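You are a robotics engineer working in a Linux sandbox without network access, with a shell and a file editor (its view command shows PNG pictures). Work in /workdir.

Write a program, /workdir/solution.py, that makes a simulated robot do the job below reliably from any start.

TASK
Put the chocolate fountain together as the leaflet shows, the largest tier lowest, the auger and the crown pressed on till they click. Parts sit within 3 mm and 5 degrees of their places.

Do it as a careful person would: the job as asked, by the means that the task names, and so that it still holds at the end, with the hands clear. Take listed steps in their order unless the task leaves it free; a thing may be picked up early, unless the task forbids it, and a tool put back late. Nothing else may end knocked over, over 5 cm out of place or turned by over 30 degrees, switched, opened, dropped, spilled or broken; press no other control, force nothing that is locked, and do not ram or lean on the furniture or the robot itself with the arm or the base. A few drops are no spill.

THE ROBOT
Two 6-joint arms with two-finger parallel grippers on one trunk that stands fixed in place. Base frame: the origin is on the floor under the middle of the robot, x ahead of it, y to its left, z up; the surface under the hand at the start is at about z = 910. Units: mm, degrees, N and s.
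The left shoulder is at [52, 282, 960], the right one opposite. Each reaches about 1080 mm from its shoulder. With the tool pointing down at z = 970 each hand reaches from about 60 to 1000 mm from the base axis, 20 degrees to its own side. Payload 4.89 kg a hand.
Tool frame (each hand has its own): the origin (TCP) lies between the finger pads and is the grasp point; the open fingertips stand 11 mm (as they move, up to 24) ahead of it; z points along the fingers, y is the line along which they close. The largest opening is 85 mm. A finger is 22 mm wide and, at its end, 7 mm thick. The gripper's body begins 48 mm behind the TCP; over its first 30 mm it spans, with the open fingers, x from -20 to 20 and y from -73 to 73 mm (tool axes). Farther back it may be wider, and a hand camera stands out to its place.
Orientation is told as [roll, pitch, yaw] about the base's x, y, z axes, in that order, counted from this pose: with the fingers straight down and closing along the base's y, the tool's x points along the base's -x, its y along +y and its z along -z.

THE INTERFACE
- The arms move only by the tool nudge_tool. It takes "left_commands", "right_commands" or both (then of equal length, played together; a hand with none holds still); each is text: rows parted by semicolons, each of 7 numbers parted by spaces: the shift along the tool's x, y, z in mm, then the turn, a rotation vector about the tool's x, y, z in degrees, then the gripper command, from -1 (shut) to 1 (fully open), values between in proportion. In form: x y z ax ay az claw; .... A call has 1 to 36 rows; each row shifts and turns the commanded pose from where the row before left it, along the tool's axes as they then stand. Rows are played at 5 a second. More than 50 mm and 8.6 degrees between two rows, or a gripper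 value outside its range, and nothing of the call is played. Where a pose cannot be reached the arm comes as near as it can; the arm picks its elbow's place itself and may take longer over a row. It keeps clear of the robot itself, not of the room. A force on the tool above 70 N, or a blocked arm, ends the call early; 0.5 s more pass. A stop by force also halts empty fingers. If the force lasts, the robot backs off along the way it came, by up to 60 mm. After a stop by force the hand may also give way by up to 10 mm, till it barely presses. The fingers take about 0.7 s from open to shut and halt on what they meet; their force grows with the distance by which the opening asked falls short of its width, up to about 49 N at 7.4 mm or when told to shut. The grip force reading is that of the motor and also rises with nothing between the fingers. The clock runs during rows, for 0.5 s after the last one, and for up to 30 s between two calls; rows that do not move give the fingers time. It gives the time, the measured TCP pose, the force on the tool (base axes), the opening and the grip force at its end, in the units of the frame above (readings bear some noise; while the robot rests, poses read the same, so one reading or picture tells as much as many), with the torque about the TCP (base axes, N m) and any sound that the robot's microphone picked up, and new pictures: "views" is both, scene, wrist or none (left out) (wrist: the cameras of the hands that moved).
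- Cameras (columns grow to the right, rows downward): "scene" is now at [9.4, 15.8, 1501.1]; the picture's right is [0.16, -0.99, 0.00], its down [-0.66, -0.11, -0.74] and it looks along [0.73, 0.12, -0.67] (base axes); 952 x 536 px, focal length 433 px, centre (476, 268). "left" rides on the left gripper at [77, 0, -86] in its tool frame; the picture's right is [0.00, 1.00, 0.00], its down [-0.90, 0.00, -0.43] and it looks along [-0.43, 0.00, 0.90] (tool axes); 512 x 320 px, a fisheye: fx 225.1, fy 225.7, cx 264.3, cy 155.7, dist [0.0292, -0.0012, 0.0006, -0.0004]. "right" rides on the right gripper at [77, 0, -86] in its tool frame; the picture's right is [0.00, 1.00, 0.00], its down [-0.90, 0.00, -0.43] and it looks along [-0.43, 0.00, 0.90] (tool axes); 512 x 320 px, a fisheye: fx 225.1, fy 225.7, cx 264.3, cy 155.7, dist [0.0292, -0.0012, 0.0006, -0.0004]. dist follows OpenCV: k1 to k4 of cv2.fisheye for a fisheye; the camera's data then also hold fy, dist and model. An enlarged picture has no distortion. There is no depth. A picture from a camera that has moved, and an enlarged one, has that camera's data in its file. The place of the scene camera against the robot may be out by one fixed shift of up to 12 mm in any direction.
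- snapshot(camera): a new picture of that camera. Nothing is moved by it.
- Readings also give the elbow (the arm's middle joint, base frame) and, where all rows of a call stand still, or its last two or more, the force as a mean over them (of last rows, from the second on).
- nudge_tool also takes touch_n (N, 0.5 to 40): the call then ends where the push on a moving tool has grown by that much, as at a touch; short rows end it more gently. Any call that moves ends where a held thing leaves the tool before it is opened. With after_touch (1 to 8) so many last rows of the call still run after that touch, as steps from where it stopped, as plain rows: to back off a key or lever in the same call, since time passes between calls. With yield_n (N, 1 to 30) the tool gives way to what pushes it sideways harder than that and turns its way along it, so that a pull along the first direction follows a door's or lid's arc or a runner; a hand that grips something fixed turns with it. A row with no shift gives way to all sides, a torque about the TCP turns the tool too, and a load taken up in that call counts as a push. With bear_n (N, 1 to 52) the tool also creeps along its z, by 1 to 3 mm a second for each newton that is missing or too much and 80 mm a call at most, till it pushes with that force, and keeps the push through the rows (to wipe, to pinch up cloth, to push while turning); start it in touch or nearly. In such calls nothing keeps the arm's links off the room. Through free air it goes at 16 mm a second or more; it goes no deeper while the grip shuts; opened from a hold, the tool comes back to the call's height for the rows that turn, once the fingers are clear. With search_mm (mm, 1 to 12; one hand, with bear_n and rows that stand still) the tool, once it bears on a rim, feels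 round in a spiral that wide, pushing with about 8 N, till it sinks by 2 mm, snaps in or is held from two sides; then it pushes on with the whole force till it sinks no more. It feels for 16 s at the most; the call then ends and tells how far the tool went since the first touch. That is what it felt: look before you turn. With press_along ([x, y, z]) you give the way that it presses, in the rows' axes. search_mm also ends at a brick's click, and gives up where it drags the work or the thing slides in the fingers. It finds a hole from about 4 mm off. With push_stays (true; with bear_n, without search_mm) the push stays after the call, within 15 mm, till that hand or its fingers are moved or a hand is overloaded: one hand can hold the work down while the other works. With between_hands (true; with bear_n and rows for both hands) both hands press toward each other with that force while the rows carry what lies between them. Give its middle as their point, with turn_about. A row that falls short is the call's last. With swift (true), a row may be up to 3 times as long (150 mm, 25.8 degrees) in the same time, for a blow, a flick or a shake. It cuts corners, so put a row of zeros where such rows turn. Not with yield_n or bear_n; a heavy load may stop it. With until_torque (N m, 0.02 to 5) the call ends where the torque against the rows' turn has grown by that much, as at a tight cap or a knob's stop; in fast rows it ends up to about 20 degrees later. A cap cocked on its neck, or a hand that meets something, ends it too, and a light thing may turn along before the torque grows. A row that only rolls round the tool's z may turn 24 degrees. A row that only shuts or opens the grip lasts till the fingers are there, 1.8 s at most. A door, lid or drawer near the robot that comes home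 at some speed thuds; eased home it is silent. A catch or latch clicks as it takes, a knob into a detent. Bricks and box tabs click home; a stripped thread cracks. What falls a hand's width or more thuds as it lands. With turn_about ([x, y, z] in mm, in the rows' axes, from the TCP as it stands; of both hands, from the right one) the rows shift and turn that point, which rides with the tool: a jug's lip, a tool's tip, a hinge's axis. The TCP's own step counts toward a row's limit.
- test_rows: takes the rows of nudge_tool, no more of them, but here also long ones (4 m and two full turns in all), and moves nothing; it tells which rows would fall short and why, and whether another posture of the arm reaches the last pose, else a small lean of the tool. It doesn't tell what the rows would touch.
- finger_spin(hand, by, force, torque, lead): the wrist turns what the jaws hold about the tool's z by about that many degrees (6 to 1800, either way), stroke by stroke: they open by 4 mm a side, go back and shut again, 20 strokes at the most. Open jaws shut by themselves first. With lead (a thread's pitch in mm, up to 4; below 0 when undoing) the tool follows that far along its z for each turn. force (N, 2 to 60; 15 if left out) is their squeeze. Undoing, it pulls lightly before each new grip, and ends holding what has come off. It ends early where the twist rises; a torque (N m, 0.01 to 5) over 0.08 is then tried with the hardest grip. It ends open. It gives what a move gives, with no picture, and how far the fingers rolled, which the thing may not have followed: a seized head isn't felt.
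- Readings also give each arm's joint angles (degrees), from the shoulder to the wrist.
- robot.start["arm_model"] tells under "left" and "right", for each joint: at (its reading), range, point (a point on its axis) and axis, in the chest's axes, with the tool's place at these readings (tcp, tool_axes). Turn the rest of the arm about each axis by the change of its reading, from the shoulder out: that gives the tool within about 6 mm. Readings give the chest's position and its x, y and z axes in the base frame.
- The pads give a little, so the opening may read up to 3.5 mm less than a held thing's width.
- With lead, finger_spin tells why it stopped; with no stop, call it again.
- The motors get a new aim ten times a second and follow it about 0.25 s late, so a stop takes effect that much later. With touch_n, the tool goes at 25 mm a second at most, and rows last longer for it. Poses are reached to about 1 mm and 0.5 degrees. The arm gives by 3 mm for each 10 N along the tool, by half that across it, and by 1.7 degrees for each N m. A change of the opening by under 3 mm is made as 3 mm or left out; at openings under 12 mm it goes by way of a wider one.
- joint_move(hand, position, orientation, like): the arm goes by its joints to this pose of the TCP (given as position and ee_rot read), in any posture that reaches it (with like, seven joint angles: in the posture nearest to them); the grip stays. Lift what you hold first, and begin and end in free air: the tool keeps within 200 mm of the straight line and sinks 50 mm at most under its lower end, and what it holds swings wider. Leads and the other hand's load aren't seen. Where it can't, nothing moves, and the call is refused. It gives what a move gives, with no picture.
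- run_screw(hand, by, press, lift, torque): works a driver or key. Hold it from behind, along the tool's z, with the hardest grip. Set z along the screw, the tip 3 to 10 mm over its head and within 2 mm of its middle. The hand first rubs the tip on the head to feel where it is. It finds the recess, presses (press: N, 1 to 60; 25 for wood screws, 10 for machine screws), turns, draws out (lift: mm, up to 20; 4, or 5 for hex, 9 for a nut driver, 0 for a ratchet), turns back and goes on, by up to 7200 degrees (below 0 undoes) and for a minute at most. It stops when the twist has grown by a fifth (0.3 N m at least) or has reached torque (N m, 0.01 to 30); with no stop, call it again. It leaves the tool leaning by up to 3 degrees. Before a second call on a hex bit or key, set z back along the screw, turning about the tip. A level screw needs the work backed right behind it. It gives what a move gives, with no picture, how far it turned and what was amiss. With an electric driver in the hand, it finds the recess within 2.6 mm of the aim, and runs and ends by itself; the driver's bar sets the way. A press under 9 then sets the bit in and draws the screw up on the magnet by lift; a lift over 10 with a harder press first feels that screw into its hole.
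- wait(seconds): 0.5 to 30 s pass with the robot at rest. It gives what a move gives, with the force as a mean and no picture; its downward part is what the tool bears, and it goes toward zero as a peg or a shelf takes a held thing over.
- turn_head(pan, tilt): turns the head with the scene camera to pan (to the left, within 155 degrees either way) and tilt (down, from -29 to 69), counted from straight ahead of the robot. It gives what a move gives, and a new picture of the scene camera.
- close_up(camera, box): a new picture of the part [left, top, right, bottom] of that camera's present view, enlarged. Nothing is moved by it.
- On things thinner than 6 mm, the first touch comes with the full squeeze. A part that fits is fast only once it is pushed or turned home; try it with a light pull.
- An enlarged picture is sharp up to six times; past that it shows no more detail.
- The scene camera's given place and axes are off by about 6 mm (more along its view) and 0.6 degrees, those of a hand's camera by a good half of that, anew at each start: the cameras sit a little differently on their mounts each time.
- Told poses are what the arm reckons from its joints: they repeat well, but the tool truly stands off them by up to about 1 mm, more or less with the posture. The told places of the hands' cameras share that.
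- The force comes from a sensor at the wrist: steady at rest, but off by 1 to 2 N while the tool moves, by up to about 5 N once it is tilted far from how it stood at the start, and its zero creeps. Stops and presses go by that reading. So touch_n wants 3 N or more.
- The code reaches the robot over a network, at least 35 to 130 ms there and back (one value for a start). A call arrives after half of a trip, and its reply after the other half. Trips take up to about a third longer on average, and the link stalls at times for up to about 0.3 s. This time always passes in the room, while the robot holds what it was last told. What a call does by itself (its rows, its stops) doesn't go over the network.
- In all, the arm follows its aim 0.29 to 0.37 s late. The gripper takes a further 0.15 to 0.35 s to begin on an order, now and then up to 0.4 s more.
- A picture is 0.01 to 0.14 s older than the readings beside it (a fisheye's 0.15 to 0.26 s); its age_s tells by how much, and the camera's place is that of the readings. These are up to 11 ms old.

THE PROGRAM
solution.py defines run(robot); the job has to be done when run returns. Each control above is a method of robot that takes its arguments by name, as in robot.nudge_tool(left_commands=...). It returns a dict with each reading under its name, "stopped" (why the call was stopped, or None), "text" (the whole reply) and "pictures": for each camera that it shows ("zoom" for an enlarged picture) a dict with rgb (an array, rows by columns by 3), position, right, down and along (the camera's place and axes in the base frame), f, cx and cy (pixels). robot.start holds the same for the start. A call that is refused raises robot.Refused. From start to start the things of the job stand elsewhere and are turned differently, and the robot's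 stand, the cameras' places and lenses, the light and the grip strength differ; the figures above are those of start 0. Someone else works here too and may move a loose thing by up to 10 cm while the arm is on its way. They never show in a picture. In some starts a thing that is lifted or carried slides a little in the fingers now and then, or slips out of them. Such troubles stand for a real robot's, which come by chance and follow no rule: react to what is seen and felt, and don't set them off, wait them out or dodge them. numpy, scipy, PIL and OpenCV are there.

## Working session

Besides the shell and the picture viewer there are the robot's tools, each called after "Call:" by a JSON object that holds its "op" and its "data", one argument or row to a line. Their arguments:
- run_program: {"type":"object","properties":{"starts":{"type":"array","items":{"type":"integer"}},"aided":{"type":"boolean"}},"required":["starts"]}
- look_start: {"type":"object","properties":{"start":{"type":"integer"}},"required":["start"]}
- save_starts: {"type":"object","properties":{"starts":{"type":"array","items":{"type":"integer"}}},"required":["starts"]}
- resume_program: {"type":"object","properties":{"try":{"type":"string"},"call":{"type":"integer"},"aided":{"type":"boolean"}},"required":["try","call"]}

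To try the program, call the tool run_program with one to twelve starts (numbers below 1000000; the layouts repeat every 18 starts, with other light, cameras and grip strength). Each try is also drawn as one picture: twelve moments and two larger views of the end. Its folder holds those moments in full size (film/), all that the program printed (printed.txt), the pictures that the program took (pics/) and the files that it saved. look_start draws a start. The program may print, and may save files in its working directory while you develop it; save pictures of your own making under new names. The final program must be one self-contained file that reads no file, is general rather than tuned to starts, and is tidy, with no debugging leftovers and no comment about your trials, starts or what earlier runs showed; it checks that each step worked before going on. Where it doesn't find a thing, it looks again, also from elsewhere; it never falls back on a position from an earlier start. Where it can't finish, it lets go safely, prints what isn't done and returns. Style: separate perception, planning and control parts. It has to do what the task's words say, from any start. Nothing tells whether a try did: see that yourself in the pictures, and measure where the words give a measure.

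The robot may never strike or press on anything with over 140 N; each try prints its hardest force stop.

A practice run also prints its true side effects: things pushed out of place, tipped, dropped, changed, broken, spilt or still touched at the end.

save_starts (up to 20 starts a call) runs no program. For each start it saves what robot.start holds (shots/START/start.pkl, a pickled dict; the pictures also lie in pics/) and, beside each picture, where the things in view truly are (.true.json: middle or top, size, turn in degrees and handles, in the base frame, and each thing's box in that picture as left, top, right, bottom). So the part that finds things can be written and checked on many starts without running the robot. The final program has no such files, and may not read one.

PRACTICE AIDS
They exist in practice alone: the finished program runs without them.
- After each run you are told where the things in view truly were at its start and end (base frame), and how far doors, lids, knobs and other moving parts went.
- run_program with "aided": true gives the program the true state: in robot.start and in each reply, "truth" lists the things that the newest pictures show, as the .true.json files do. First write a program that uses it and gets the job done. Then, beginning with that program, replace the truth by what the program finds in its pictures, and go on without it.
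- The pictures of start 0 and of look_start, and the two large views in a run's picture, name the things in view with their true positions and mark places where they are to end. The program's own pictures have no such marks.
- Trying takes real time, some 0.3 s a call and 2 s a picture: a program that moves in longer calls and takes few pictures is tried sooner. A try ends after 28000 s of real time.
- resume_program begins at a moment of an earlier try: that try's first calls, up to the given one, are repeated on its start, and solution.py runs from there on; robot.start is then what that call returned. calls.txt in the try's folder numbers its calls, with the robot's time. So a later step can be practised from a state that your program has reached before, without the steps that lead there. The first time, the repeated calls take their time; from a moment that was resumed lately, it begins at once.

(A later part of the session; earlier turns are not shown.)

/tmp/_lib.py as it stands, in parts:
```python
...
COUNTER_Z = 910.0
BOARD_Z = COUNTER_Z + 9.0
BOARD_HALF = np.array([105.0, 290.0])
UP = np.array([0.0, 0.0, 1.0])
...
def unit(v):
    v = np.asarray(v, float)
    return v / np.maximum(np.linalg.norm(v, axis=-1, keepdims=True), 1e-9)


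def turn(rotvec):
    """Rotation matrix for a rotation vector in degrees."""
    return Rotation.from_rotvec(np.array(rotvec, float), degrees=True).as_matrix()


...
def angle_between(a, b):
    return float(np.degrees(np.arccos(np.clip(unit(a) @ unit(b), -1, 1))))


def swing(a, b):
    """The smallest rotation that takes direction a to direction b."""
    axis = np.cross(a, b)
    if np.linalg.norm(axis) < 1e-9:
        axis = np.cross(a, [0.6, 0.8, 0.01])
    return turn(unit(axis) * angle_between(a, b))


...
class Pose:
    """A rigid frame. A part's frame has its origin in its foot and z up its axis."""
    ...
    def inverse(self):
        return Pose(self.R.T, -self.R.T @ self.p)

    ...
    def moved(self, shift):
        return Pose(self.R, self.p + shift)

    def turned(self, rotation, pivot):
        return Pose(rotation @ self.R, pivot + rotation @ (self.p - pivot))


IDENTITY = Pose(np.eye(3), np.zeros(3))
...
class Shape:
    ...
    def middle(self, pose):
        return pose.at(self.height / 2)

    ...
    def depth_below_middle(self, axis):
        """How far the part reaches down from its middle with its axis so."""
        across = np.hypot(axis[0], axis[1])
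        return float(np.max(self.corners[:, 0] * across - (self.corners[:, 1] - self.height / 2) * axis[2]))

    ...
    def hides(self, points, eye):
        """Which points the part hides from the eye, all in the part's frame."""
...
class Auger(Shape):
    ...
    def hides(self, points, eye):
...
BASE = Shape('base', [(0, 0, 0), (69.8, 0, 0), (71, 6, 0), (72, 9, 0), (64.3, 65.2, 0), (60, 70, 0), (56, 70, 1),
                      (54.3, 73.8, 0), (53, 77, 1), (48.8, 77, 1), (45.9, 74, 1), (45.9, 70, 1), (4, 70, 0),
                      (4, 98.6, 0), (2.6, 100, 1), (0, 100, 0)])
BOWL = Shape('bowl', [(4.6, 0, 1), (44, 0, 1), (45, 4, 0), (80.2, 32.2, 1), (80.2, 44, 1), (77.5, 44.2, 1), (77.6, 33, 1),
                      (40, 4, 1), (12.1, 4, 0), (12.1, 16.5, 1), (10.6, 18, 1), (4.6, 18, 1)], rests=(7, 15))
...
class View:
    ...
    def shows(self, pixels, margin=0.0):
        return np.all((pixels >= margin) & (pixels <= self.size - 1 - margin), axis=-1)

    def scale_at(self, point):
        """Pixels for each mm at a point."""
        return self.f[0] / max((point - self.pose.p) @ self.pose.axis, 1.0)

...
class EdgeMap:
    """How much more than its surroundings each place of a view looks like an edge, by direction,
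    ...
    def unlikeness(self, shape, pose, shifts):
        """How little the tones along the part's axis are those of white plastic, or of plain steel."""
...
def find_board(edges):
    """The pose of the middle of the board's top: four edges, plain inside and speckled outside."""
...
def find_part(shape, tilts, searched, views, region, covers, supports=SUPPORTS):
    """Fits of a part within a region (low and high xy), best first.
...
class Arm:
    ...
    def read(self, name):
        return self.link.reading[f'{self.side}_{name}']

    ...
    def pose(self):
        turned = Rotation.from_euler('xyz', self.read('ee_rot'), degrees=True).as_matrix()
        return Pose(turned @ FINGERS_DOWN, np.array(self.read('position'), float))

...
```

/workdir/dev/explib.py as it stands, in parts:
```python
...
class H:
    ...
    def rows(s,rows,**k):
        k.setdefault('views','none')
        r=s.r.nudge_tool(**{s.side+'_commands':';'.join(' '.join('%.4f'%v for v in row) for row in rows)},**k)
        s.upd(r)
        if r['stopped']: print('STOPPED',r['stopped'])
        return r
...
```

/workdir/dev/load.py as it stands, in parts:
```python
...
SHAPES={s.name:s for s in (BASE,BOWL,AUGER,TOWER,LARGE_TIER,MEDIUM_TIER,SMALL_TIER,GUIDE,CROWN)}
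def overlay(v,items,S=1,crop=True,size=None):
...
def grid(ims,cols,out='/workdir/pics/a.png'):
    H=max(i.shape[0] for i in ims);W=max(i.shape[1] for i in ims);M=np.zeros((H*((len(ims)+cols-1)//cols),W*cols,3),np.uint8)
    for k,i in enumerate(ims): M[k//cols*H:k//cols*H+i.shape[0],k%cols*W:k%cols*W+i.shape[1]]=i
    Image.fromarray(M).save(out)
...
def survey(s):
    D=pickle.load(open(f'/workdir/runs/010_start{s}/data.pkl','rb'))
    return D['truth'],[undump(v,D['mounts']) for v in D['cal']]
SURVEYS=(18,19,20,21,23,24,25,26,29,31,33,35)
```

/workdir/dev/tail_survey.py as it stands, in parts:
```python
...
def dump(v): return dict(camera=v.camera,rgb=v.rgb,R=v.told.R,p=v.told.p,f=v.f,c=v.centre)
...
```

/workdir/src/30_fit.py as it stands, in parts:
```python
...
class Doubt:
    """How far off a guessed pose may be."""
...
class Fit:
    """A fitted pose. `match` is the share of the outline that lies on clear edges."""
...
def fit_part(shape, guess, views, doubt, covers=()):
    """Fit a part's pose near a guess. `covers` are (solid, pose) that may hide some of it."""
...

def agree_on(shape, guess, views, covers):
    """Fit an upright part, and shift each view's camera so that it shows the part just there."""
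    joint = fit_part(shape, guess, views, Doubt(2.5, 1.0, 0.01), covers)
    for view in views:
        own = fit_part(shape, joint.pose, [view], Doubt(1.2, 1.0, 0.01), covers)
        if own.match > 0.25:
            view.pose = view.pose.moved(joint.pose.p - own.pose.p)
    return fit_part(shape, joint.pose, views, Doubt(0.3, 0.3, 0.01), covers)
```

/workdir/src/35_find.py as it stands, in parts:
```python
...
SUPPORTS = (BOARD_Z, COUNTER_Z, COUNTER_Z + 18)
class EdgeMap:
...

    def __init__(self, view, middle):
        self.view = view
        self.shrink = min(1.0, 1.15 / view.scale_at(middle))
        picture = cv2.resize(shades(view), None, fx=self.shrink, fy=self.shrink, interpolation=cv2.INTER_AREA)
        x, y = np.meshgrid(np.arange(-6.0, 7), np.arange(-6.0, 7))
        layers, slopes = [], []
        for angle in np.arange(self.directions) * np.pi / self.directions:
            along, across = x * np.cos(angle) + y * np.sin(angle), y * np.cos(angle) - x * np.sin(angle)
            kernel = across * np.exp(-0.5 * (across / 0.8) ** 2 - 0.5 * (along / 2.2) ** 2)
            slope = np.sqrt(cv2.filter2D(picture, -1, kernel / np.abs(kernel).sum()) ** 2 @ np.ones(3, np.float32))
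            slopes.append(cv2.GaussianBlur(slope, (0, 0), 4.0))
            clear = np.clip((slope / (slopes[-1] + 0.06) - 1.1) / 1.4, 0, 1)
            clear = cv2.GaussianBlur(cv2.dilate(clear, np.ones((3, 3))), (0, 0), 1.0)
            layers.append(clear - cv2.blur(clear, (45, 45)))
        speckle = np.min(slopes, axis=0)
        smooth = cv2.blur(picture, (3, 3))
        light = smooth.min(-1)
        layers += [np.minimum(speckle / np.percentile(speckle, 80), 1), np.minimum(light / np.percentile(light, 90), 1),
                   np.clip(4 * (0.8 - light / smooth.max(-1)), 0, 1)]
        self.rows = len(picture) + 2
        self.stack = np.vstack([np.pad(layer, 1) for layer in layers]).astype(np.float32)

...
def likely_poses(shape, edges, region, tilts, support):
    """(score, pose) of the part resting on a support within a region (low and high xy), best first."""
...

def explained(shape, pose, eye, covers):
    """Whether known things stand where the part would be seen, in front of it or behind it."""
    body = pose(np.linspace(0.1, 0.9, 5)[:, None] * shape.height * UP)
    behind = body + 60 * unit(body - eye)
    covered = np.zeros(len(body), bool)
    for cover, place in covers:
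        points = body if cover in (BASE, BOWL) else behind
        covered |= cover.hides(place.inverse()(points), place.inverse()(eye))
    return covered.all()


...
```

View /workdir/runs/011_start4/film.png

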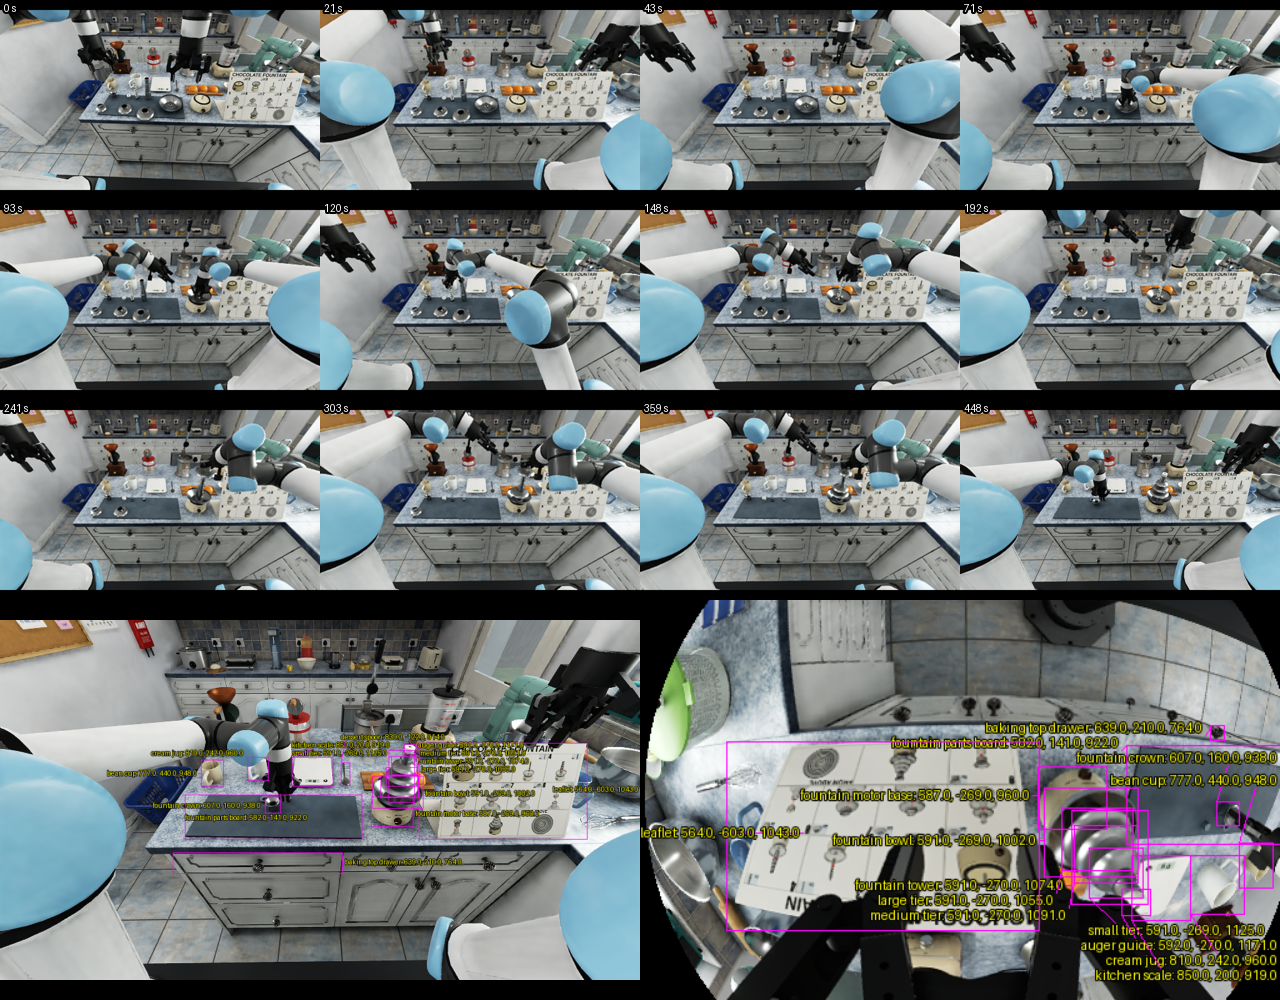

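```bash
cd /workdir && cat runs/011_start4/calls.txt | cut -c1-110 | sed -n 1,75p; python3 - <<'E'
import glob,json
for i in range(18):
    f=glob.glob(f'/workdir/shots/{i}/**/*scene*.true.json',recursive=True)[0]
    T=json.load(open(f)); T=T if isinstance(T,list) else T['things']
    T={t['name']:t for t in T}
    b=T['fountain parts board']['centre']
    s=f"{i:2d} B{b[0]:.0f},{b[1]:.0f}"
    for n,k in (('fountain motor base','base'),('fountain bowl','bowl'),('large tier','L'),('medium tier','M'),('small tier','S'),('auger','A'),('fountain tower','T'),('auger guide','G'),('fountain crown','C')):
        t=T[n];c=t['centre'];s+=f" {k}({c[0]-b[0]:.0f},{c[1]-b[1]:.0f}"+(f" t{t['tilt']}" if t['tilt'] else '')+")"
    print(s)
E
```

```text
1 1.1 s turn_head
2 3.4 s nudge_tool
3 6.6 s nudge_tool
4 9.8 s nudge_tool
5 9.9 s close_up
6 13.5 s nudge_tool
7 13.6 s close_up
8 17.2 s nudge_tool
9 17.3 s close_up
10 20.9 s nudge_tool
11 21.1 s close_up
12 25.3 s nudge_tool
13 25.4 s close_up
14 28.2 s nudge_tool
15 31.4 s nudge_tool
16 31.5 s close_up
17 35.1 s nudge_tool
18 35.3 s close_up
19 38.9 s nudge_tool
20 39.0 s close_up
21 42.6 s nudge_tool
22 42.8 s close_up
23 45.8 s nudge_tool
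24 45.9 s close_up
25 48.7 s nudge_tool
26 48.8 s close_up
27 49.0 s close_up
28 49.1 s close_up
29 49.2 s close_up
30 49.4 s close_up
31 49.5 s close_up
32 59.4 s nudge_tool
33 64.5 s nudge_tool
34 64.6 s close_up
35 64.7 s close_up
36 66.7 s nudge_tool
37 68.5 s nudge_tool
38 70.9 s nudge_tool
39 72.7 s nudge_tool
40 74.3 s nudge_tool
41 76.1 s nudge_tool
42 80.2 s nudge_tool
43 81.3 s nudge_tool
44 86.0 s nudge_tool
45 86.1 s close_up
46 86.3 s close_up
47 86.4 s close_up
48 88.4 s nudge_tool
49 92.6 s nudge_tool
50 95.1 s nudge_tool
51 96.7 s nudge_tool
52 99.3 s nudge_tool
53 99.4 s close_up
54 99.6 s close_up
55 99.7 s close_up
56 104.5 s nudge_tool
57 106.5 s nudge_tool
58 111.3 s nudge_tool
59 111.4 s close_up
60 111.5 s close_up
61 113.8 s nudge_tool
62 115.6 s nudge_tool
63 118.2 s nudge_tool
64 120.2 s nudge_tool
65 122.3 s nudge_tool
66 124.1 s nudge_tool
67 130.8 s nudge_tool
68 132.0 s nudge_tool
69 136.6 s nudge_tool
70 136.7 s close_up
71 136.9 s close_up
72 137.0 s close_up
73 139.1 s nudge_tool
74 142.3 s nudge_tool
75 145.6 s nudge_tool
 0 B584,185 base(19,-421) bowl(-38,-214) L(-40,-22) M(-72,162) S(-61,300 t11) A(70,60) T(70,-30) G(119,-126 t26) C(72,132)
 1 B533,37 base(-29,-411) bowl(24,-213) L(-40,-21) M(-45,119) S(-49,236) A(72,58) T(225,-74 t90) G(75,111) C(50,274)
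 2 B687,159 base(-43,-386) bowl(1,-195) L(-40,-22) M(-49,118) S(-102,281 t9) A(70,61) T(70,-29) G(72,111) C(32,254)
 3 B523,121 base(-20,-399) bowl(-15,-220) L(-69,-27) M(-49,118) S(-105,279 t9) A(69,60) T(219,-92 t90) G(102,9) C(53,269)
 4 B582,141 base(5,-410) bowl(-5,-195) L(-79,-26) M(-45,120) S(-45,289) A(71,59) T(69,-31) G(82,122) C(84,239)
 5 B541,58 base(-31,-432) bowl(-38,-227) L(-39,-23) M(-49,117) S(-70,256) A(69,61) T(90,-142) G(47,149) C(71,245)
 6 B484,-15 base(16,-406) bowl(0,-195) L(-40,-22) M(-80,115) S(-93,275 t11) A(70,60) T(103,-40) G(27,305) C(104,144)
 7 B570,45 base(40,-403) bowl(-53,-197) L(-40,-23) M(-49,117) S(-57,294 t13) A(70,60) T(237,29 t90) G(103,153) C(78,253)
 8 B575,-37 base(-51,-397) bowl(-7,-195) L(-41,-21) M(-73,114) S(-39,256) A(72,57) T(221,-79 t90) G(41,139) C(97,254)
 9 B541,86 base(2,-413) bowl(-17,-201) L(-41,-21) M(-46,119) S(-29,253) A(71,59) T(52,137) G(64,287) C(64,229)
10 B582,49 base(-1,-416) bowl(-35,-201) L(-72,-17) M(-26,137) S(-52,279) A(70,60) T(44,8) G(87,113) C(49,264)
11 B584,35 base(-11,-413) bowl(-24,-229) L(-40,-22) M(-27,115) S(-89,301 t9) A(70,60) T(100,-102) G(118,-22 t58) C(48,268)
12 B584,-15 base(19,-401) bowl(40,-203) L(-68,-25) M(-48,118) S(-86,281 t11) A(70,60) T(75,-72) G(53,127) C(75,239)
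13 B626,59 base(36,-401) bowl(-53,-190) L(-40,-20) M(-45,156) S(-61,278) A(73,57) T(233,-84 t89) G(51,98) C(98,281)
14 B523,129 base(10,-411) bowl(44,-197) L(-40,-22) M(-75,122) S(-78,260) A(69,61) T(70,-29) G(71,115) C(79,204)
15 B519,47 base(-18,-396) bowl(2,-195) L(-40,-23) M(-50,117) S(-50,281) A(69,61) T(69,7) G(123,174 t90) C(78,278)
16 B531,51 base(5,-438) bowl(9,-195) L(-79,-22) M(-53,116) S(-66,271) A(68,63) T(65,-77) G(70,108) C(77,275)
17 B673,140 base(0,-421) bowl(28,-206) L(-48,-10) M(-50,118) S(-46,254) A(69,61) T(89,-2) G(46,170) C(53,305 t20)
```

```bash
cd /workdir && head -42 runs/011_start4/printed.txt | cut -c1-420; cat > dev/t14.py <<'E'
exec(open('/workdir/dev/load.py').read())
ORDER=('base','bowl','auger','tower','large tier','medium tier','small tier','crown','guide')
for s in map(int,sys.argv[1:]):
    T,V=survey(s);pano=V[-1];t0=time.time()
    pano.cache['edges']=E=EdgeMap(pano,np.array([600,0,920.]));b=find_board(E)
    reg=(b.p[:2]+(-130,-560),b.p[:2]+(300,400));found=[];out={}
    for n in ORDER:
        t0=time.time();sh=SHAPES[n]
        fs=find_part(sh,(0,),[pano],V,reg,found)[:-1];t1=time.time()
        if n not in('base','bowl','auger'): fs+=find_part(sh,sh.rests,[pano],V,reg,found)[:-1]
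        fs.sort(key=lambda f:-f.match)
        out[n]=[(f.pose.R,f.pose.p,f.match,f.by_view,float(E.unlikeness(sh,f.pose,np.zeros((1,3)))[0]),float(np.linalg.norm(sh.middle(f.pose)-T[n]['centre'])),T[n]['tilt']) for f in fs]
        tr=next((f for f,o in zip(fs,out[n]) if o[5]<12),None)
        if tr: found.append((sh,tr.pose))
        print(s,n,f'{t1-t0:.1f} {time.time()-t1:.1f}',flush=True)
    pickle.dump((b.p,out),open(f'/tmp/cand{s}.pkl','wb'))
E
(OMP_NUM_THREADS=1 python3 dev/t14.py 18 19 20 21 23 24 > /tmp/a.out 2>&1 &) ; OMP_NUM_THREADS=1 python3 dev/t14.py 25 26 29 31 33 35 > /tmp/b.out 2>&1; sleep 10; head -9 /tmp/a.out; tail -2 /tmp/a.out
```

```text
base [ 590.19 -269.71  910.79] 0.63
bowl [575.81 -53.53 919.62] 0.54
auger [652.32 200.14 919.54] 0.4
tower [650.32 109.95 919.27] 0.43
large tier [502.13 115.95 919.26] 0.42
medium tier [536.13 261.34 919.18] 0.29
small tier [536.58 430.94 919.4 ] 0.38
guide [663.51 264.05 919.3 ] 0.74
crown [665.6  381.38 919.26] 0.48
[31] == bowl
[35] #1 confirm bowl [575.7  -53.88 919.74] d [-0.11 -0.36  0.12] tilt 0.15 m 0.59 [0.63 0.55]
[40] gripped 24.00 45.20 [ 0.4  0.6 -0.1] [ 0.38  0.16 -0.13]
[41] lifted 24.00 [ 0.  -0.3 -2.7]
[47] #2 mate base [ 591.04 -270.06  909.88] d [ 0.84 -0.34 -0.9 ] tilt 0.06 m 0.68 [0.7  0.67 0.  ]
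[47] #3 held bowl [ 591.55 -270.32 1024.68] d [ 0.6  -0.76 -0.26] tilt 0.25 m 0.51 [0.65 0.51 0.34]
[48] corrected [-0.51  0.26 -4.68] 0.25 left [0.59 0.16 0.12] 0.25
[49] lower 78 True [-0.34 -0.62 78.09] [ 0.1  0.4 -2. ] None
[50] lower 66 False [-0.04  0.28 70.39] [-0.2  0.6 -2.1] stopped in row 10 (right hand): the force on the tool changed by as much as was asked; the commanded pose now lies on the row's line, as far along as the tool got
[55] #4 seat bowl [ 590.62 -269.44  980.83] d [-0.38  0.33  0.44] tilt 0.10 m 0.45 [0.62 0.14 0.6 ]
[55] seat [-0.41  0.62 70.83]
[55] == auger
[60] #5 confirm auger [652.69 200.09 919.08] d [ 0.37 -0.04 -0.47] tilt 0.17 m 0.41 [0.36 0.45]
[65] gripped 22.40 44.80 [0.2 0.2 0. ] [ 0.29 -0.35  0.39]
[66] lifted 22.40 [ 0.2  0.5 -0.9]
[72] #6 mate bowl [ 590.52 -269.47  980.63] d [-0.52  0.59  0.63] tilt 0.00 m 0.50 [0.56 0.54 0.42]
[72] #7 held auger [ 589.35 -271.4  1024.29] d [ 0.09 -1.65 -1.88] tilt 0.50 m 0.55 [0.51 0.55 0.58]
[73] corrected [ 1.17  1.94 -4.29] 0.50 left [0.05 0.49 0.44] 0.09
[74] lower 84 False [-0.85 -0.29 90.46] [2.1 0.4 1.2] stopped in row 13 (right hand): the force on the tool changed by as much as was asked; the commanded pose now lies on the row's line, as far along as the tool got
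[75] pressed [ 3.74 -0.38 89.04] [ 1.5 -0.9 47.4] clock: 145.6
left_position: [591.0, -78.2, 1201.0]
left_ee_rot: [0.2, -52.8, -89.7]
left_force: [-1.7, 1.0, -1.9]
left_mean force: [-1.97, 1.09, -1.53]
left_moment: [-0.29, -0.15, 0.22]
left_width: 85.1
left_grasp_force: 0.1
left_joint angles: [17.3, 16.0, 0.0, 82.7, 120.7, 40.7, -62.0]
left_elbow: [170.0, 378.9, 1368.9]
right_position: [586.3, -268.8, 1148.3]
right_ee_rot: [-0.1, -21.3, -0.5]
right_force: [1.5, -0.9, 47.4]
right_mean force: [1.26, -0.5, 38.54]
18 base 2.4 0.0
18 bowl 1.7 0.0
18 auger 2.0 0.0
18 tower 1.9 11.0
18 large tier 1.9 6.5
18 medium tier 1.9 5.1
18 small tier 1.2 4.5
18 crown 2.3 18.1
18 guide 1.3 6.0
24 crown 2.1 15.8
24 guide 1.2 5.2
```

```bash
cd /workdir && sed -n 43,62p runs/011_start4/printed.txt | cut -c1-400; cat > dev/t15.py <<'E'
exec(open('/workdir/dev/load.py').read())
for s in SURVEYS:
    bp,out=pickle.load(open(f'/tmp/cand{s}.pkl','rb'));line=f'{s}'
    for n,L in out.items():
        sh=SHAPES[n];rows=[]
        for R,p,m,bv,un,err,tt in L:
            P=Pose(R,p);mid=sh.middle(P)-bp
            off=np.linalg.norm(np.maximum(np.abs(mid[:2])-BOARD_HALF,0))
            rows.append((m-un-0.04*(P.tilt>3)-(min(off,150)/1500 if n!='base' else 0),m,un,P.tilt,off,err,tt))
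        rows.sort(reverse=True)
        tr=next(r for r in rows if r[5]<12);fa=next((r for r in rows if r[5]>25),(0,)*7)
        line+=f" | {n[:3]} {tr[0]:.2f}/{fa[0]:.2f}"+(f' t{tr[3]:.0f}/{tr[6]}' if tr[3]>3 or tr[6] else '')
    print(line)
E
python3 dev/t15.py
```

```text
right_moment: [-0.1, 0.09, -0.05]
right_width: 21.6
right_grasp_force: 44.7
right_joint angles: [2.3, -5.0, 0.0, 101.8, 118.0, 91.1, 2.7]
right_elbow: [23.0, -414.0, 1382.8]
right joints allow a turn about the tool's z of: [170.0, -170.0]
chest position: [-0.8, 0.4, 960.0]
chest axes: [[1.0, 0.0, 0.0009], [0.0, 1.0, -0.0004], [-0.0009, 0.0004, 1.0]]
head pan, tilt: [0.0, 42.0]
heard: snap ['stopped', 'text', 'clock', 'left_position', 'left_ee_rot', 'left_force', 'left_mean force', 'left_moment', 'left_width', 'left_grasp_force', 'left_joint angles', 'left_elbow', 'right_position', 'right_ee_rot', 'right_force', 'right_mean force', 'right_moment', 'right_width', 'right_grasp_force', 'right_joint angles', 'right_elbow', "right joints allow a turn about the tool's z of", '
[80] #8 seat auger [ 589.9  -269.56  998.9 ] d [-4.36  0.29 -0.14] tilt 0.39 m 0.37 [0.36 0.23 0.55]
[80] seat [-0.62 -0.1  88.9 ]
[80] == tower
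[85] #9 confirm tower [651.07 109.87 919.18] d [ 0.75 -0.08 -0.1 ] tilt 0.12 m 0.42 [0.43 0.41]
[90] gripped 30.40 44.30 [1.  0.6 0.4] [ 0.18 -0.22  0.15]
[91] lifted 30.40 [ 0.9  0.7 -1.8]
[97] #10 mate auger [ 591.14 -269.46  997.24] d [ 0.62  0.01 -0.76] tilt 0.00 m 0.57 [0.51 0.62 0.59]
[97] #11 held tower [ 590.67 -270.37 1184.76] d [-0.79 -0.02 -0.1 ] tilt 0.60 m 0.49 [0.48 0.5  0.5 ]
[98] corrected [ 0.46  0.91 -2.76] 0.60 left [-0.13 -0.2   0.22] 0.11
[99] lower 240 True [  0.83  -0.11 239.58] [ 1.6  0.4 -1.4] None
18 | bas 0.50/0.07 | bow 0.46/0.02 | aug 0.45/0.07 | tow 0.33/0.01 | lar 0.29/0.06 | med 0.30/0.26 | sma 0.44/0.32 t10/11 | cro 0.40/0.11 | gui 0.59/0.15 t26/26
19 | bas 0.52/0.07 | bow 0.37/0.05 | aug 0.48/0.01 | tow 0.19/0.02 t90/90 | lar 0.51/0.05 | med 0.40/0.26 | sma 0.38/0.31 | cro 0.52/0.19 | gui 0.70/0.22
20 | bas 0.43/0.05 | bow 0.42/0.05 | aug 0.40/0.11 | tow 0.37/0.03 | lar 0.38/0.10 | med 0.34/0.11 | sma 0.43/0.08 t9/9 | cro 0.46/0.05 | gui 0.66/0.19
21 | bas 0.46/0.08 | bow 0.39/0.00 | aug 0.33/0.14 | tow 0.15/0.01 t90/90 | lar 0.40/0.06 | med 0.25/0.21 | sma 0.59/0.28 t9/9 | cro 0.32/0.13 | gui 0.52/0.16
23 | bas 0.50/0.10 | bow 0.38/0.04 | aug 0.40/0.09 | tow 0.38/0.06 | lar 0.40/0.01 | med 0.29/0.24 | sma 0.31/0.27 | cro 0.44/0.14 | gui 0.62/0.12
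24 | bas 0.48/0.05 | bow 0.42/-0.03 | aug 0.46/0.14 | tow 0.36/0.09 | lar 0.41/0.02 | med 0.39/0.23 | sma 0.44/0.35 t11/11 | cro 0.41/0.13 | gui 0.63/0.17
25 | bas 0.44/0.08 | bow 0.39/0.01 | aug 0.44/0.10 | tow 0.18/0.09 t90/90 | lar 0.38/0.12 | med 0.25/0.06 | sma 0.36/0.24 t14/13 | cro 0.42/0.22 | gui 0.59/0.27
26 | bas 0.47/0.15 | bow 0.36/0.02 | aug 0.49/0.25 | tow 0.16/0.03 t90/90 | lar 0.26/0.05 | med 0.37/0.19 | sma 0.29/0.07 | cro 0.48/0.10 | gui 0.68/0.12
29 | bas 0.46/0.08 | bow 0.42/0.00 | aug 0.40/0.07 | tow 0.39/0.07 | lar 0.33/0.09 | med 0.21/0.31 | sma 0.30/0.29 t10/9 | cro 0.37/0.14 | gui 0.42/0.11 t58/58
31 | bas 0.50/0.06 | bow 0.45/0.03 | aug 0.57/0.13 | tow 0.24/-0.00 t89/89 | lar 0.38/0.07 | med 0.31/0.29 | sma 0.32/0.30 | cro 0.47/0.05 | gui 0.70/0.16
33 | bas 0.54/0.10 | bow 0.51/0.05 | aug 0.48/0.14 | tow 0.29/0.08 | lar 0.36/0.02 | med 0.34/0.04 | sma 0.37/0.28 | cro 0.48/0.11 | gui 0.39/0.16 t89/90
35 | bas 0.47/0.10 | bow 0.45/0.04 | aug 0.39/0.15 | tow 0.36/0.03 | lar 0.38/0.07 | med 0.33/0.07 | sma 0.35/0.29 | cro 0.47/0.33 t20/20 | gui 0.66/0.15
```

```bash
cd /workdir && cat > dev/t16.py <<'E'
exec(open('/workdir/dev/load.py').read())
ims=[]
for s,n in ((29,'medium tier'),(31,'medium tier'),(18,'medium tier'),(24,'small tier'),(31,'small tier'),(35,'crown')):
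    bp,out=pickle.load(open(f'/tmp/cand{s}.pkl','rb'));T,V=survey(s);sh=SHAPES[n]
    fa=next(r for r in out[n] if r[5]>25);tr=next(r for r in out[n] if r[5]<12)
    for r in (fa,tr):
        P=Pose(r[0],r[1]);print(s,n,sh.middle(P)-bp,round(P.tilt),round(r[2],2),np.array(r[3]),round(r[4],2))
        ims.append(overlay(V[-1],[(sh,P)],S=2,size=300))
grid(ims,4)
E
python3 dev/t16.py
```

```text
29 medium tier [-39.16 -22.04  17.55] 2 0.32 [0.   0.27 0.   0.   0.   0.   0.   0.   0.2  0.   0.32] 0.01
29 medium tier [-25.67 114.    14.66] 0 0.23 [0.2  0.19 0.21 0.19 0.2  0.   0.   0.   0.   0.   0.34] 0.02
31 medium tier [-40.49 -17.54  16.95] 10 0.34 [0.17 0.3  0.26 0.   0.   0.   0.   0.   0.   0.   0.39] 0.01
31 medium tier [-46.76 158.14  16.25] 1 0.33 [0.34 0.24 0.23 0.33 0.31 0.   0.   0.   0.   0.   0.41] 0.02
18 medium tier [-40.97 -23.9   16.55] 4 0.32 [0.28 0.29 0.27 0.24 0.3  0.   0.   0.   0.   0.   0.34] 0.02
18 medium tier [-73.79 162.4   15.65] 2 0.32 [0.34 0.26 0.29 0.27 0.27 0.   0.   0.   0.   0.   0.38] 0.02
24 small tier [-79.94 115.88  19.21] 2 0.36 [0.   0.   0.   0.   0.   0.   0.   0.   0.   0.   0.36] 0.01
24 small tier [-91.83 276.82  13.16] 11 0.5 [0.  0.  0.  0.  0.  0.  0.  0.  0.  0.  0.5] 0.02
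31 small tier [-47.91 157.61  19.87] 1 0.31 [0.34 0.25 0.24 0.21 0.34 0.   0.   0.   0.   0.   0.36] 0.02
31 small tier [-62.68 280.37  16.1 ] 0 0.35 [0.33 0.3  0.27 0.27 0.37 0.   0.   0.   0.   0.   0.53] 0.03
35 crown [-46.38 253.12  11.12] 178 0.39 [0.41 0.33 0.33 0.33 0.29 0.   0.   0.   0.   0.   0.51] 0.02
35 crown [ 52.28 305.74  15.36] 20 0.55 [0.48 0.57 0.4  0.   0.28 0.   0.   0.   0.   0.   0.63] 0.03
```

View /workdir/pics/a.png

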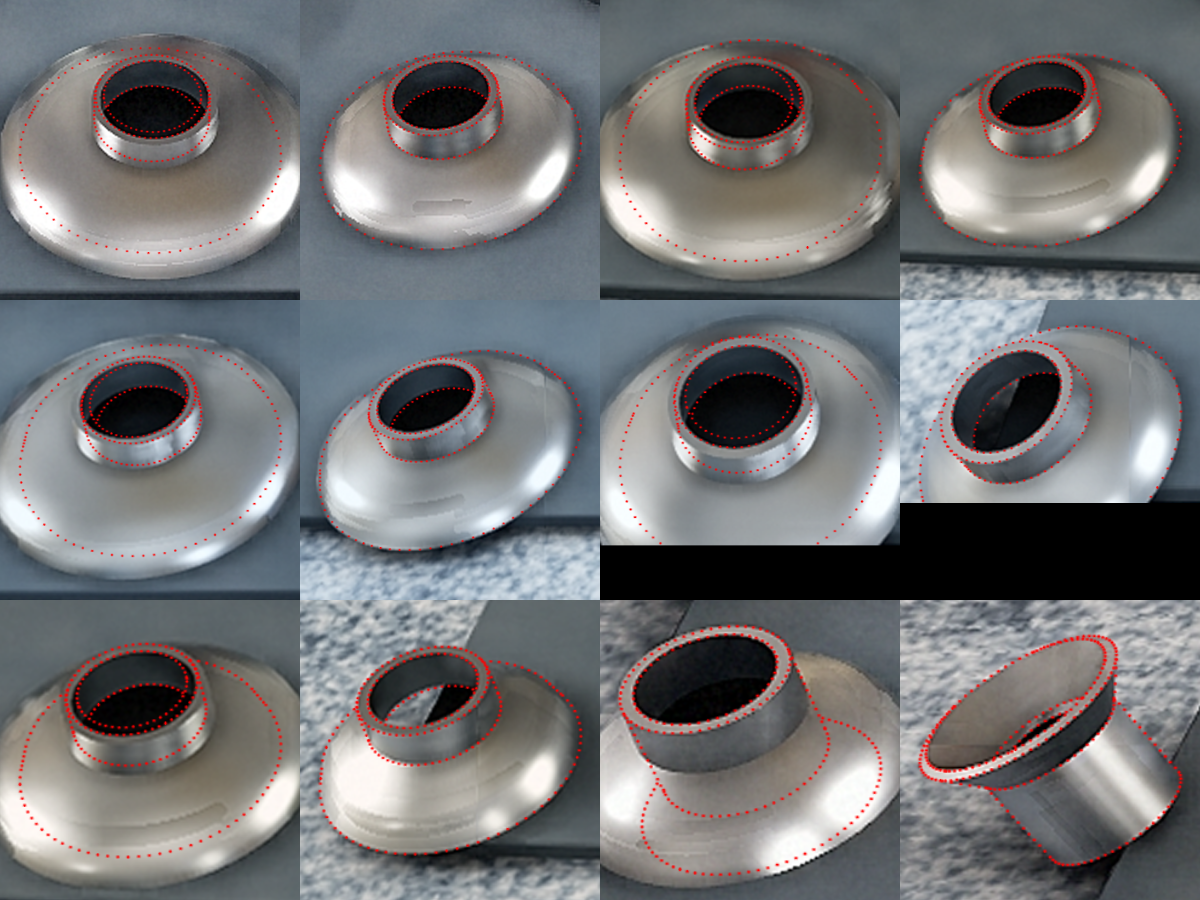

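```bash
cd /workdir && python3 - <<'E'
import re
p='src/35_find.py';s=open(p).read()
i=s.index('def explained(')
s=s[:i]+'''def explained(shape, pose, eye, known):
    """Whether a known part stands where this one would be, or hides it."""
    body = pose(np.linspace(0.1, 0.9, 5)[:, None] * shape.height * UP)
    hidden = np.zeros(len(body), bool)
    for part, place in known.items():
        middle = place.inverse()(shape.middle(pose))
        if part is not BOWL and np.hypot(*middle[:2]) < part.radius and -8 < middle[2] < part.height + 8:
            return True
        points = body if part in (BASE, BOWL) else body + 60 * unit(body - eye)
        hidden |= part.hides(place.inverse()(points), place.inverse()(eye))
    return hidden.all()


def oddness(shape, pose, board):
    """A penalty for what loose parts seldom do: lie tipped, lie off the board, or float over it."""
    middle = board.inverse()(shape.middle(pose))
    beyond = np.abs(middle[:2]) - BOARD_HALF
    floats = beyond.max() < -shape.radius and abs(middle[2] - shape.depth_below_middle(pose.axis)) > 4
    return 0.04 * (pose.tilt > 3) + np.clip(beyond.max(), 0, 120) / 1500 + 0.15 * floats


class Search:
    """Looks for parts in some views, and lets further views help to judge what it finds.

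    `known` are the poses of the parts that are already accounted for.
    """

    def __init__(self, searched, further=()):
        self.maps = [EdgeMap(view) for view in searched]
        self.views = [*searched, *further]

    def board(self):
        return find_board(self.maps[0])

    def candidates(self, shape, edges, region, tilts, support, known):
        chosen = []
        for _, pose in likely_poses(shape, edges, region, tilts, support)[:300]:
            same = [p for p in chosen if np.linalg.norm(shape.middle(p) - shape.middle(pose)) < 15]
            if len(same) < 3 and all(angle_between(p.axis, pose.axis) > 15 for p in same):
                if not explained(shape, pose, edges.view.pose.p, known):
                    chosen.append(pose)
            if len(chosen) == (10 if any(tilts) else 3):
                break
        return chosen

    def fits(self, shape, region, tilts, supports, known):
        """Fits of a part within a region (low and high xy), on each support in turn."""
        doubt, covers = Doubt(2.5, 1.5, 7.0 if any(tilts) else 0.8), list(known.items())
        rough = [(fit_part(shape, pose, [edges.view], doubt, covers), edges) for edges in self.maps
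                 for pose in self.candidates(shape, edges, region, tilts, supports[0], known)]
        found = []
        for first, edges in sorted(rough, key=lambda pair: -pair[0].match)[:3 + len(self.maps)]:
            middle, eye = shape.middle(first.pose), edges.view.pose.p
            lowest = middle[2] - shape.depth_below_middle(first.pose.axis)
            penalty = float(edges.unlikeness(shape, first.pose, np.zeros((1, 3)))[0])
            for support in supports:
                guess = first.pose.moved((middle - eye) / (middle - eye)[2] * (support - lowest))
                fit = fit_part(shape, guess, self.views, doubt, covers)
                if not explained(shape, fit.pose, eye, known):
                    found.append(Fit(fit.pose, fit.match - penalty))
        return found

    def standing(self, shape, board, height):
        """The best fit of the base or the bowl, upright at a height over the counter."""
        region = board.p[:2] + [[-160, -620], [200, -240]]
        return best_of(self.fits(shape, region, (0,), (COUNTER_Z + height,), {}))

    def loose(self, shape, board, known):
        """The places where a loose part may lie, best first."""

        def judged(region, tilts):
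            return [Fit(fit.pose, fit.match - oddness(shape, fit.pose, board))
                    for fit in self.fits(shape, region, tilts, SUPPORTS, known)]

        region = board.p[:2] + [[-140, -560], [300, 400]]
        found = judged(region, (0,))
        if best_of(found).match > 0.3:
            region = best_of(found).pose.p[:2] + [[-30, -30], [30, 30]]
        places = []
        for fit in sorted(found + judged(region, shape.rests), key=lambda fit: -fit.match):
            if fit.match > 0.08 and all(np.linalg.norm(shape.middle(fit.pose) - shape.middle(p)) > 25 for p in places):
                places.append(fit.pose)
        return places
'''
s=s.replace('''    def __init__(self, view, middle):
        self.view = view
        self.shrink = min(1.0, 1.15 / view.scale_at(middle))
''','''    def __init__(self, view):
        self.view = view
        sight = view.pose.R @ [*(view.size / 2 - view.centre) / view.f, 1.0]
        self.shrink = min(1.0, 1.15 / view.scale_at(view.pose.p + sight * (BOARD_Z - view.pose.p[2]) / sight[2]))
''')
open(p,'w').write(s)

p='src/30_fit.py';s=open(p).read()
i=s.index('def agree_on(')
s=s[:i]+'''def best_of(fits):
    return max(fits, key=lambda fit: fit.match, default=Fit(IDENTITY, 0.0))


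def spun(shape, pose):
    """The pose turned every way about its own axis, for a part on which that shows."""
    return [pose @ Pose(turn([0, 0, spin]), np.zeros(3)) for spin in (range(0, 360, 30) if shape.spins else [0])]


def fit_resting(shape, guesses, views, covers):
    """Fit a part that lies on the counter or the board; what nearly stands upright is set upright."""
    fit = best_of(fit_part(shape, guess, views, Doubt(3.0, 1.5, 5.0), covers) for guess in guesses)
    fit = best_of([fit, fit_part(shape, fit.pose, views, Doubt(1.5, 1.5, 3.0), covers)])
    if fit.pose.tilt < 1.5:
        upright = fit.pose.turned(swing(fit.pose.axis, UP), shape.middle(fit.pose))
        fit = fit_part(shape, upright, views, Doubt(1.0, 1.0, 0.3), covers)
    return fit


def agree_on(shape, guess, views, covers):
    """Fit an upright part of known height, and shift each view's camera so that it shows the part just there."""
    joint = fit_part(shape, guess, views, Doubt(2.5, 1.0, 0.01), covers).pose
    joint = joint.moved((guess.p - joint.p) * UP)
    for view in views:
        own = fit_part(shape, joint, [view], Doubt(1.2, 1.2, 0.01), covers)
        if own.match > 0.25:
            view.pose = view.pose.moved(joint.p - own.pose.p)
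    return fit_part(shape, joint, views, Doubt(0.3, 0.3, 0.01), covers)
'''
open(p,'w').write(s)
E
cat > dev/t12.py <<'E'
exec(open('/workdir/dev/load.py').read())
ORDER=('bowl','auger','tower','large tier','medium tier','small tier','crown','guide')
for s in map(int,sys.argv[1:]):
    T,V=survey(s);t0=time.time()
    S=Search(V[-1:],V[:-1]);b=S.board();f=S.standing(BASE,b,0);known={BASE:f.pose}
    line=f"{s} base {f.match:.2f} {np.linalg.norm(f.pose.p[:2]-T['base']['centre'][:2]):.0f}"
    for n in ORDER:
        sh=SHAPES[n];P=S.loose(sh,b,known)
        if P: known[sh]=P[0]
        line+=f" | {n[:3]} {len(P)} e{np.linalg.norm(sh.middle(P[0])-T[n]['centre']) if P else -1:.0f}"+(f" t{P[0].tilt:.0f}/{T[n]['tilt']}" if P and (T[n]['tilt'] or P[0].tilt>2) else '')
    print(line,f'{time.time()-t0:.0f}s',flush=True)
E
(OMP_NUM_THREADS=1 python3 dev/t12.py 18 19 20 21 23 24 > /tmp/a.out 2>&1 &) ; OMP_NUM_THREADS=1 python3 dev/t12.py 25 26 29 31 33 35 > /tmp/b.out 2>&1; sleep 15; cat /tmp/a.out /tmp/b.out
```

```text
18 base 0.50 4 | bow 1 e1 | aug 3 e2 | tow 1 e4 | lar 1 e1 | med 3 e2 | sma 5 e3 t10/11 | cro 2 e2 | gui 4 e2 t26/26 43s
19 base 0.52 6 | bow 1 e2 | aug 3 e9 | tow 1 e1 t90/90 | lar 1 e1 | med 1 e1 | sma 1 e1 | cro 1 e1 | gui 3 e1 44s
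20 base 0.43 5 | bow 1 e1 | aug 3 e1 | tow 1 e1 | lar 1 e1 | med 3 e1 | sma 1 e1 t9/9 | cro 2 e1 | gui 3 e1 38s
21 base 0.46 6 | bow 1 e1 | aug 3 e1 | tow 1 e1 t90/90 | lar 2 e1 | med 3 e1 t3/0 | sma 4 e2 t9/9 | cro 1 e2 | gui 1 e1 48s
23 base 0.50 4 | bow 1 e2 | aug 3 e1 | tow 1 e1 | lar 2 e2 | med 1 e2 | sma 1 e3 | cro 2 e3 | gui 2 e2 37s
24 base 0.48 3 | bow 1 e1 | aug 1 e1 | tow 1 e2 | lar 2 e1 | med 2 e2 | sma 1 e3 t11/11 | cro 1 e1 | gui 3 e2 35s
25 base 0.44 6 | bow 1 e2 | aug 5 e3 | tow 2 e0 t90/90 | lar 2 e1 | med 1 e1 | sma 1 e1 t14/13 | cro 2 e1 | gui 3 e0 53s
26 base 0.47 7 | bow 1 e2 | aug 4 e2 | tow 1 e1 t90/90 | lar 1 e2 | med 1 e2 | sma 1 e1 | cro 1 e1 | gui 3 e1 49s
29 base 0.46 5 | bow 1 e1 | aug 3 e0 | tow 1 e1 | lar 2 e1 | med 1 e0 | sma 1 e1 t10/9 | cro 2 e1 | gui 4 e1 t58/58 43s
31 base 0.50 4 | bow 1 e2 | aug 4 e1 | tow 1 e2 t89/89 | lar 1 e2 | med 2 e1 | sma 3 e1 | cro 1 e2 | gui 3 e2 44s
33 base 0.54 4 | bow 1 e1 | aug 3 e1 | tow 1 e3 | lar 2 e2 | med 1 e2 | sma 1 e3 | cro 3 e2 | gui 5 e8 t93/90 48s
35 base 0.47 4 | bow 1 e1 | aug 3 e1 | tow 1 e3 | lar 1 e0 | med 1 e0 | sma 1 e1 | cro 2 e2 t20/20 | gui 3 e1 47s
```

```bash
cd /workdir && cat > dev/t16.py <<'E'
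exec(open('/workdir/dev/load.py').read())
ims=[]
for s,n in ((19,'auger'),(33,'guide')):
    T,V=survey(s);sh=SHAPES[n];S=Search(V[-1:],V[:-1]);b=S.board()
    c=np.array(T[n]['centre']);reg=c[:2]+[[-30,-30],[30,30]]
    fs=S.fits(sh,reg,(0,) if n=='auger' else sh.rests,SUPPORTS,{})
    for f in sorted(fs,key=lambda f:-f.match)[:5]: print(s,n,sh.middle(f.pose)-c,f.pose.axis,round(f.match,2),round(oddness(sh,f.pose,b),2))
    P=S.loose(sh,b,{})[0];print(sh.middle(P)-c,P.axis)
    ims.append(overlay(V[-1],[(sh,P)],S=2,size=400));ims.append(overlay(V[2],[(sh,P)],S=3,size=400))
grid(ims,4)
E
python3 dev/t16.py
```

```text
19 auger [-0.11 -0.65  3.51] [ 0. -0.  1.] 0.48 0.0
19 auger [-0.15 -0.62  5.62] [ 0. -0.  1.] 0.47 0.15
19 auger [ -0.2   -0.61 -10.21] [ 0. -0.  1.] 0.46 0.15
19 auger [-8.57 -2.15 -2.41] [-0. -0.  1.] 0.16 0.0
19 auger [13.96  1.37 -7.67] [0. 0. 1.] 0.11 0.15
[-0.11 -0.66  9.25] [ 0. -0.  1.]
33 guide [8.06 1.24 0.32] [-1.   -0.03 -0.06] 0.35 0.06
33 guide [8.06 1.25 0.31] [-1.   -0.04 -0.06] 0.35 0.06
33 guide [-11.21  -4.68  15.83] [-1.   -0.03  0.04] 0.23 0.05
33 guide [-11.21  -4.68  15.83] [-1.   -0.03  0.04] 0.23 0.05
33 guide [-5.   -2.32 10.16] [-0.99  0.    0.12] 0.19 0.05
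[8.06 1.24 0.32] [-1.   -0.03 -0.06]
```

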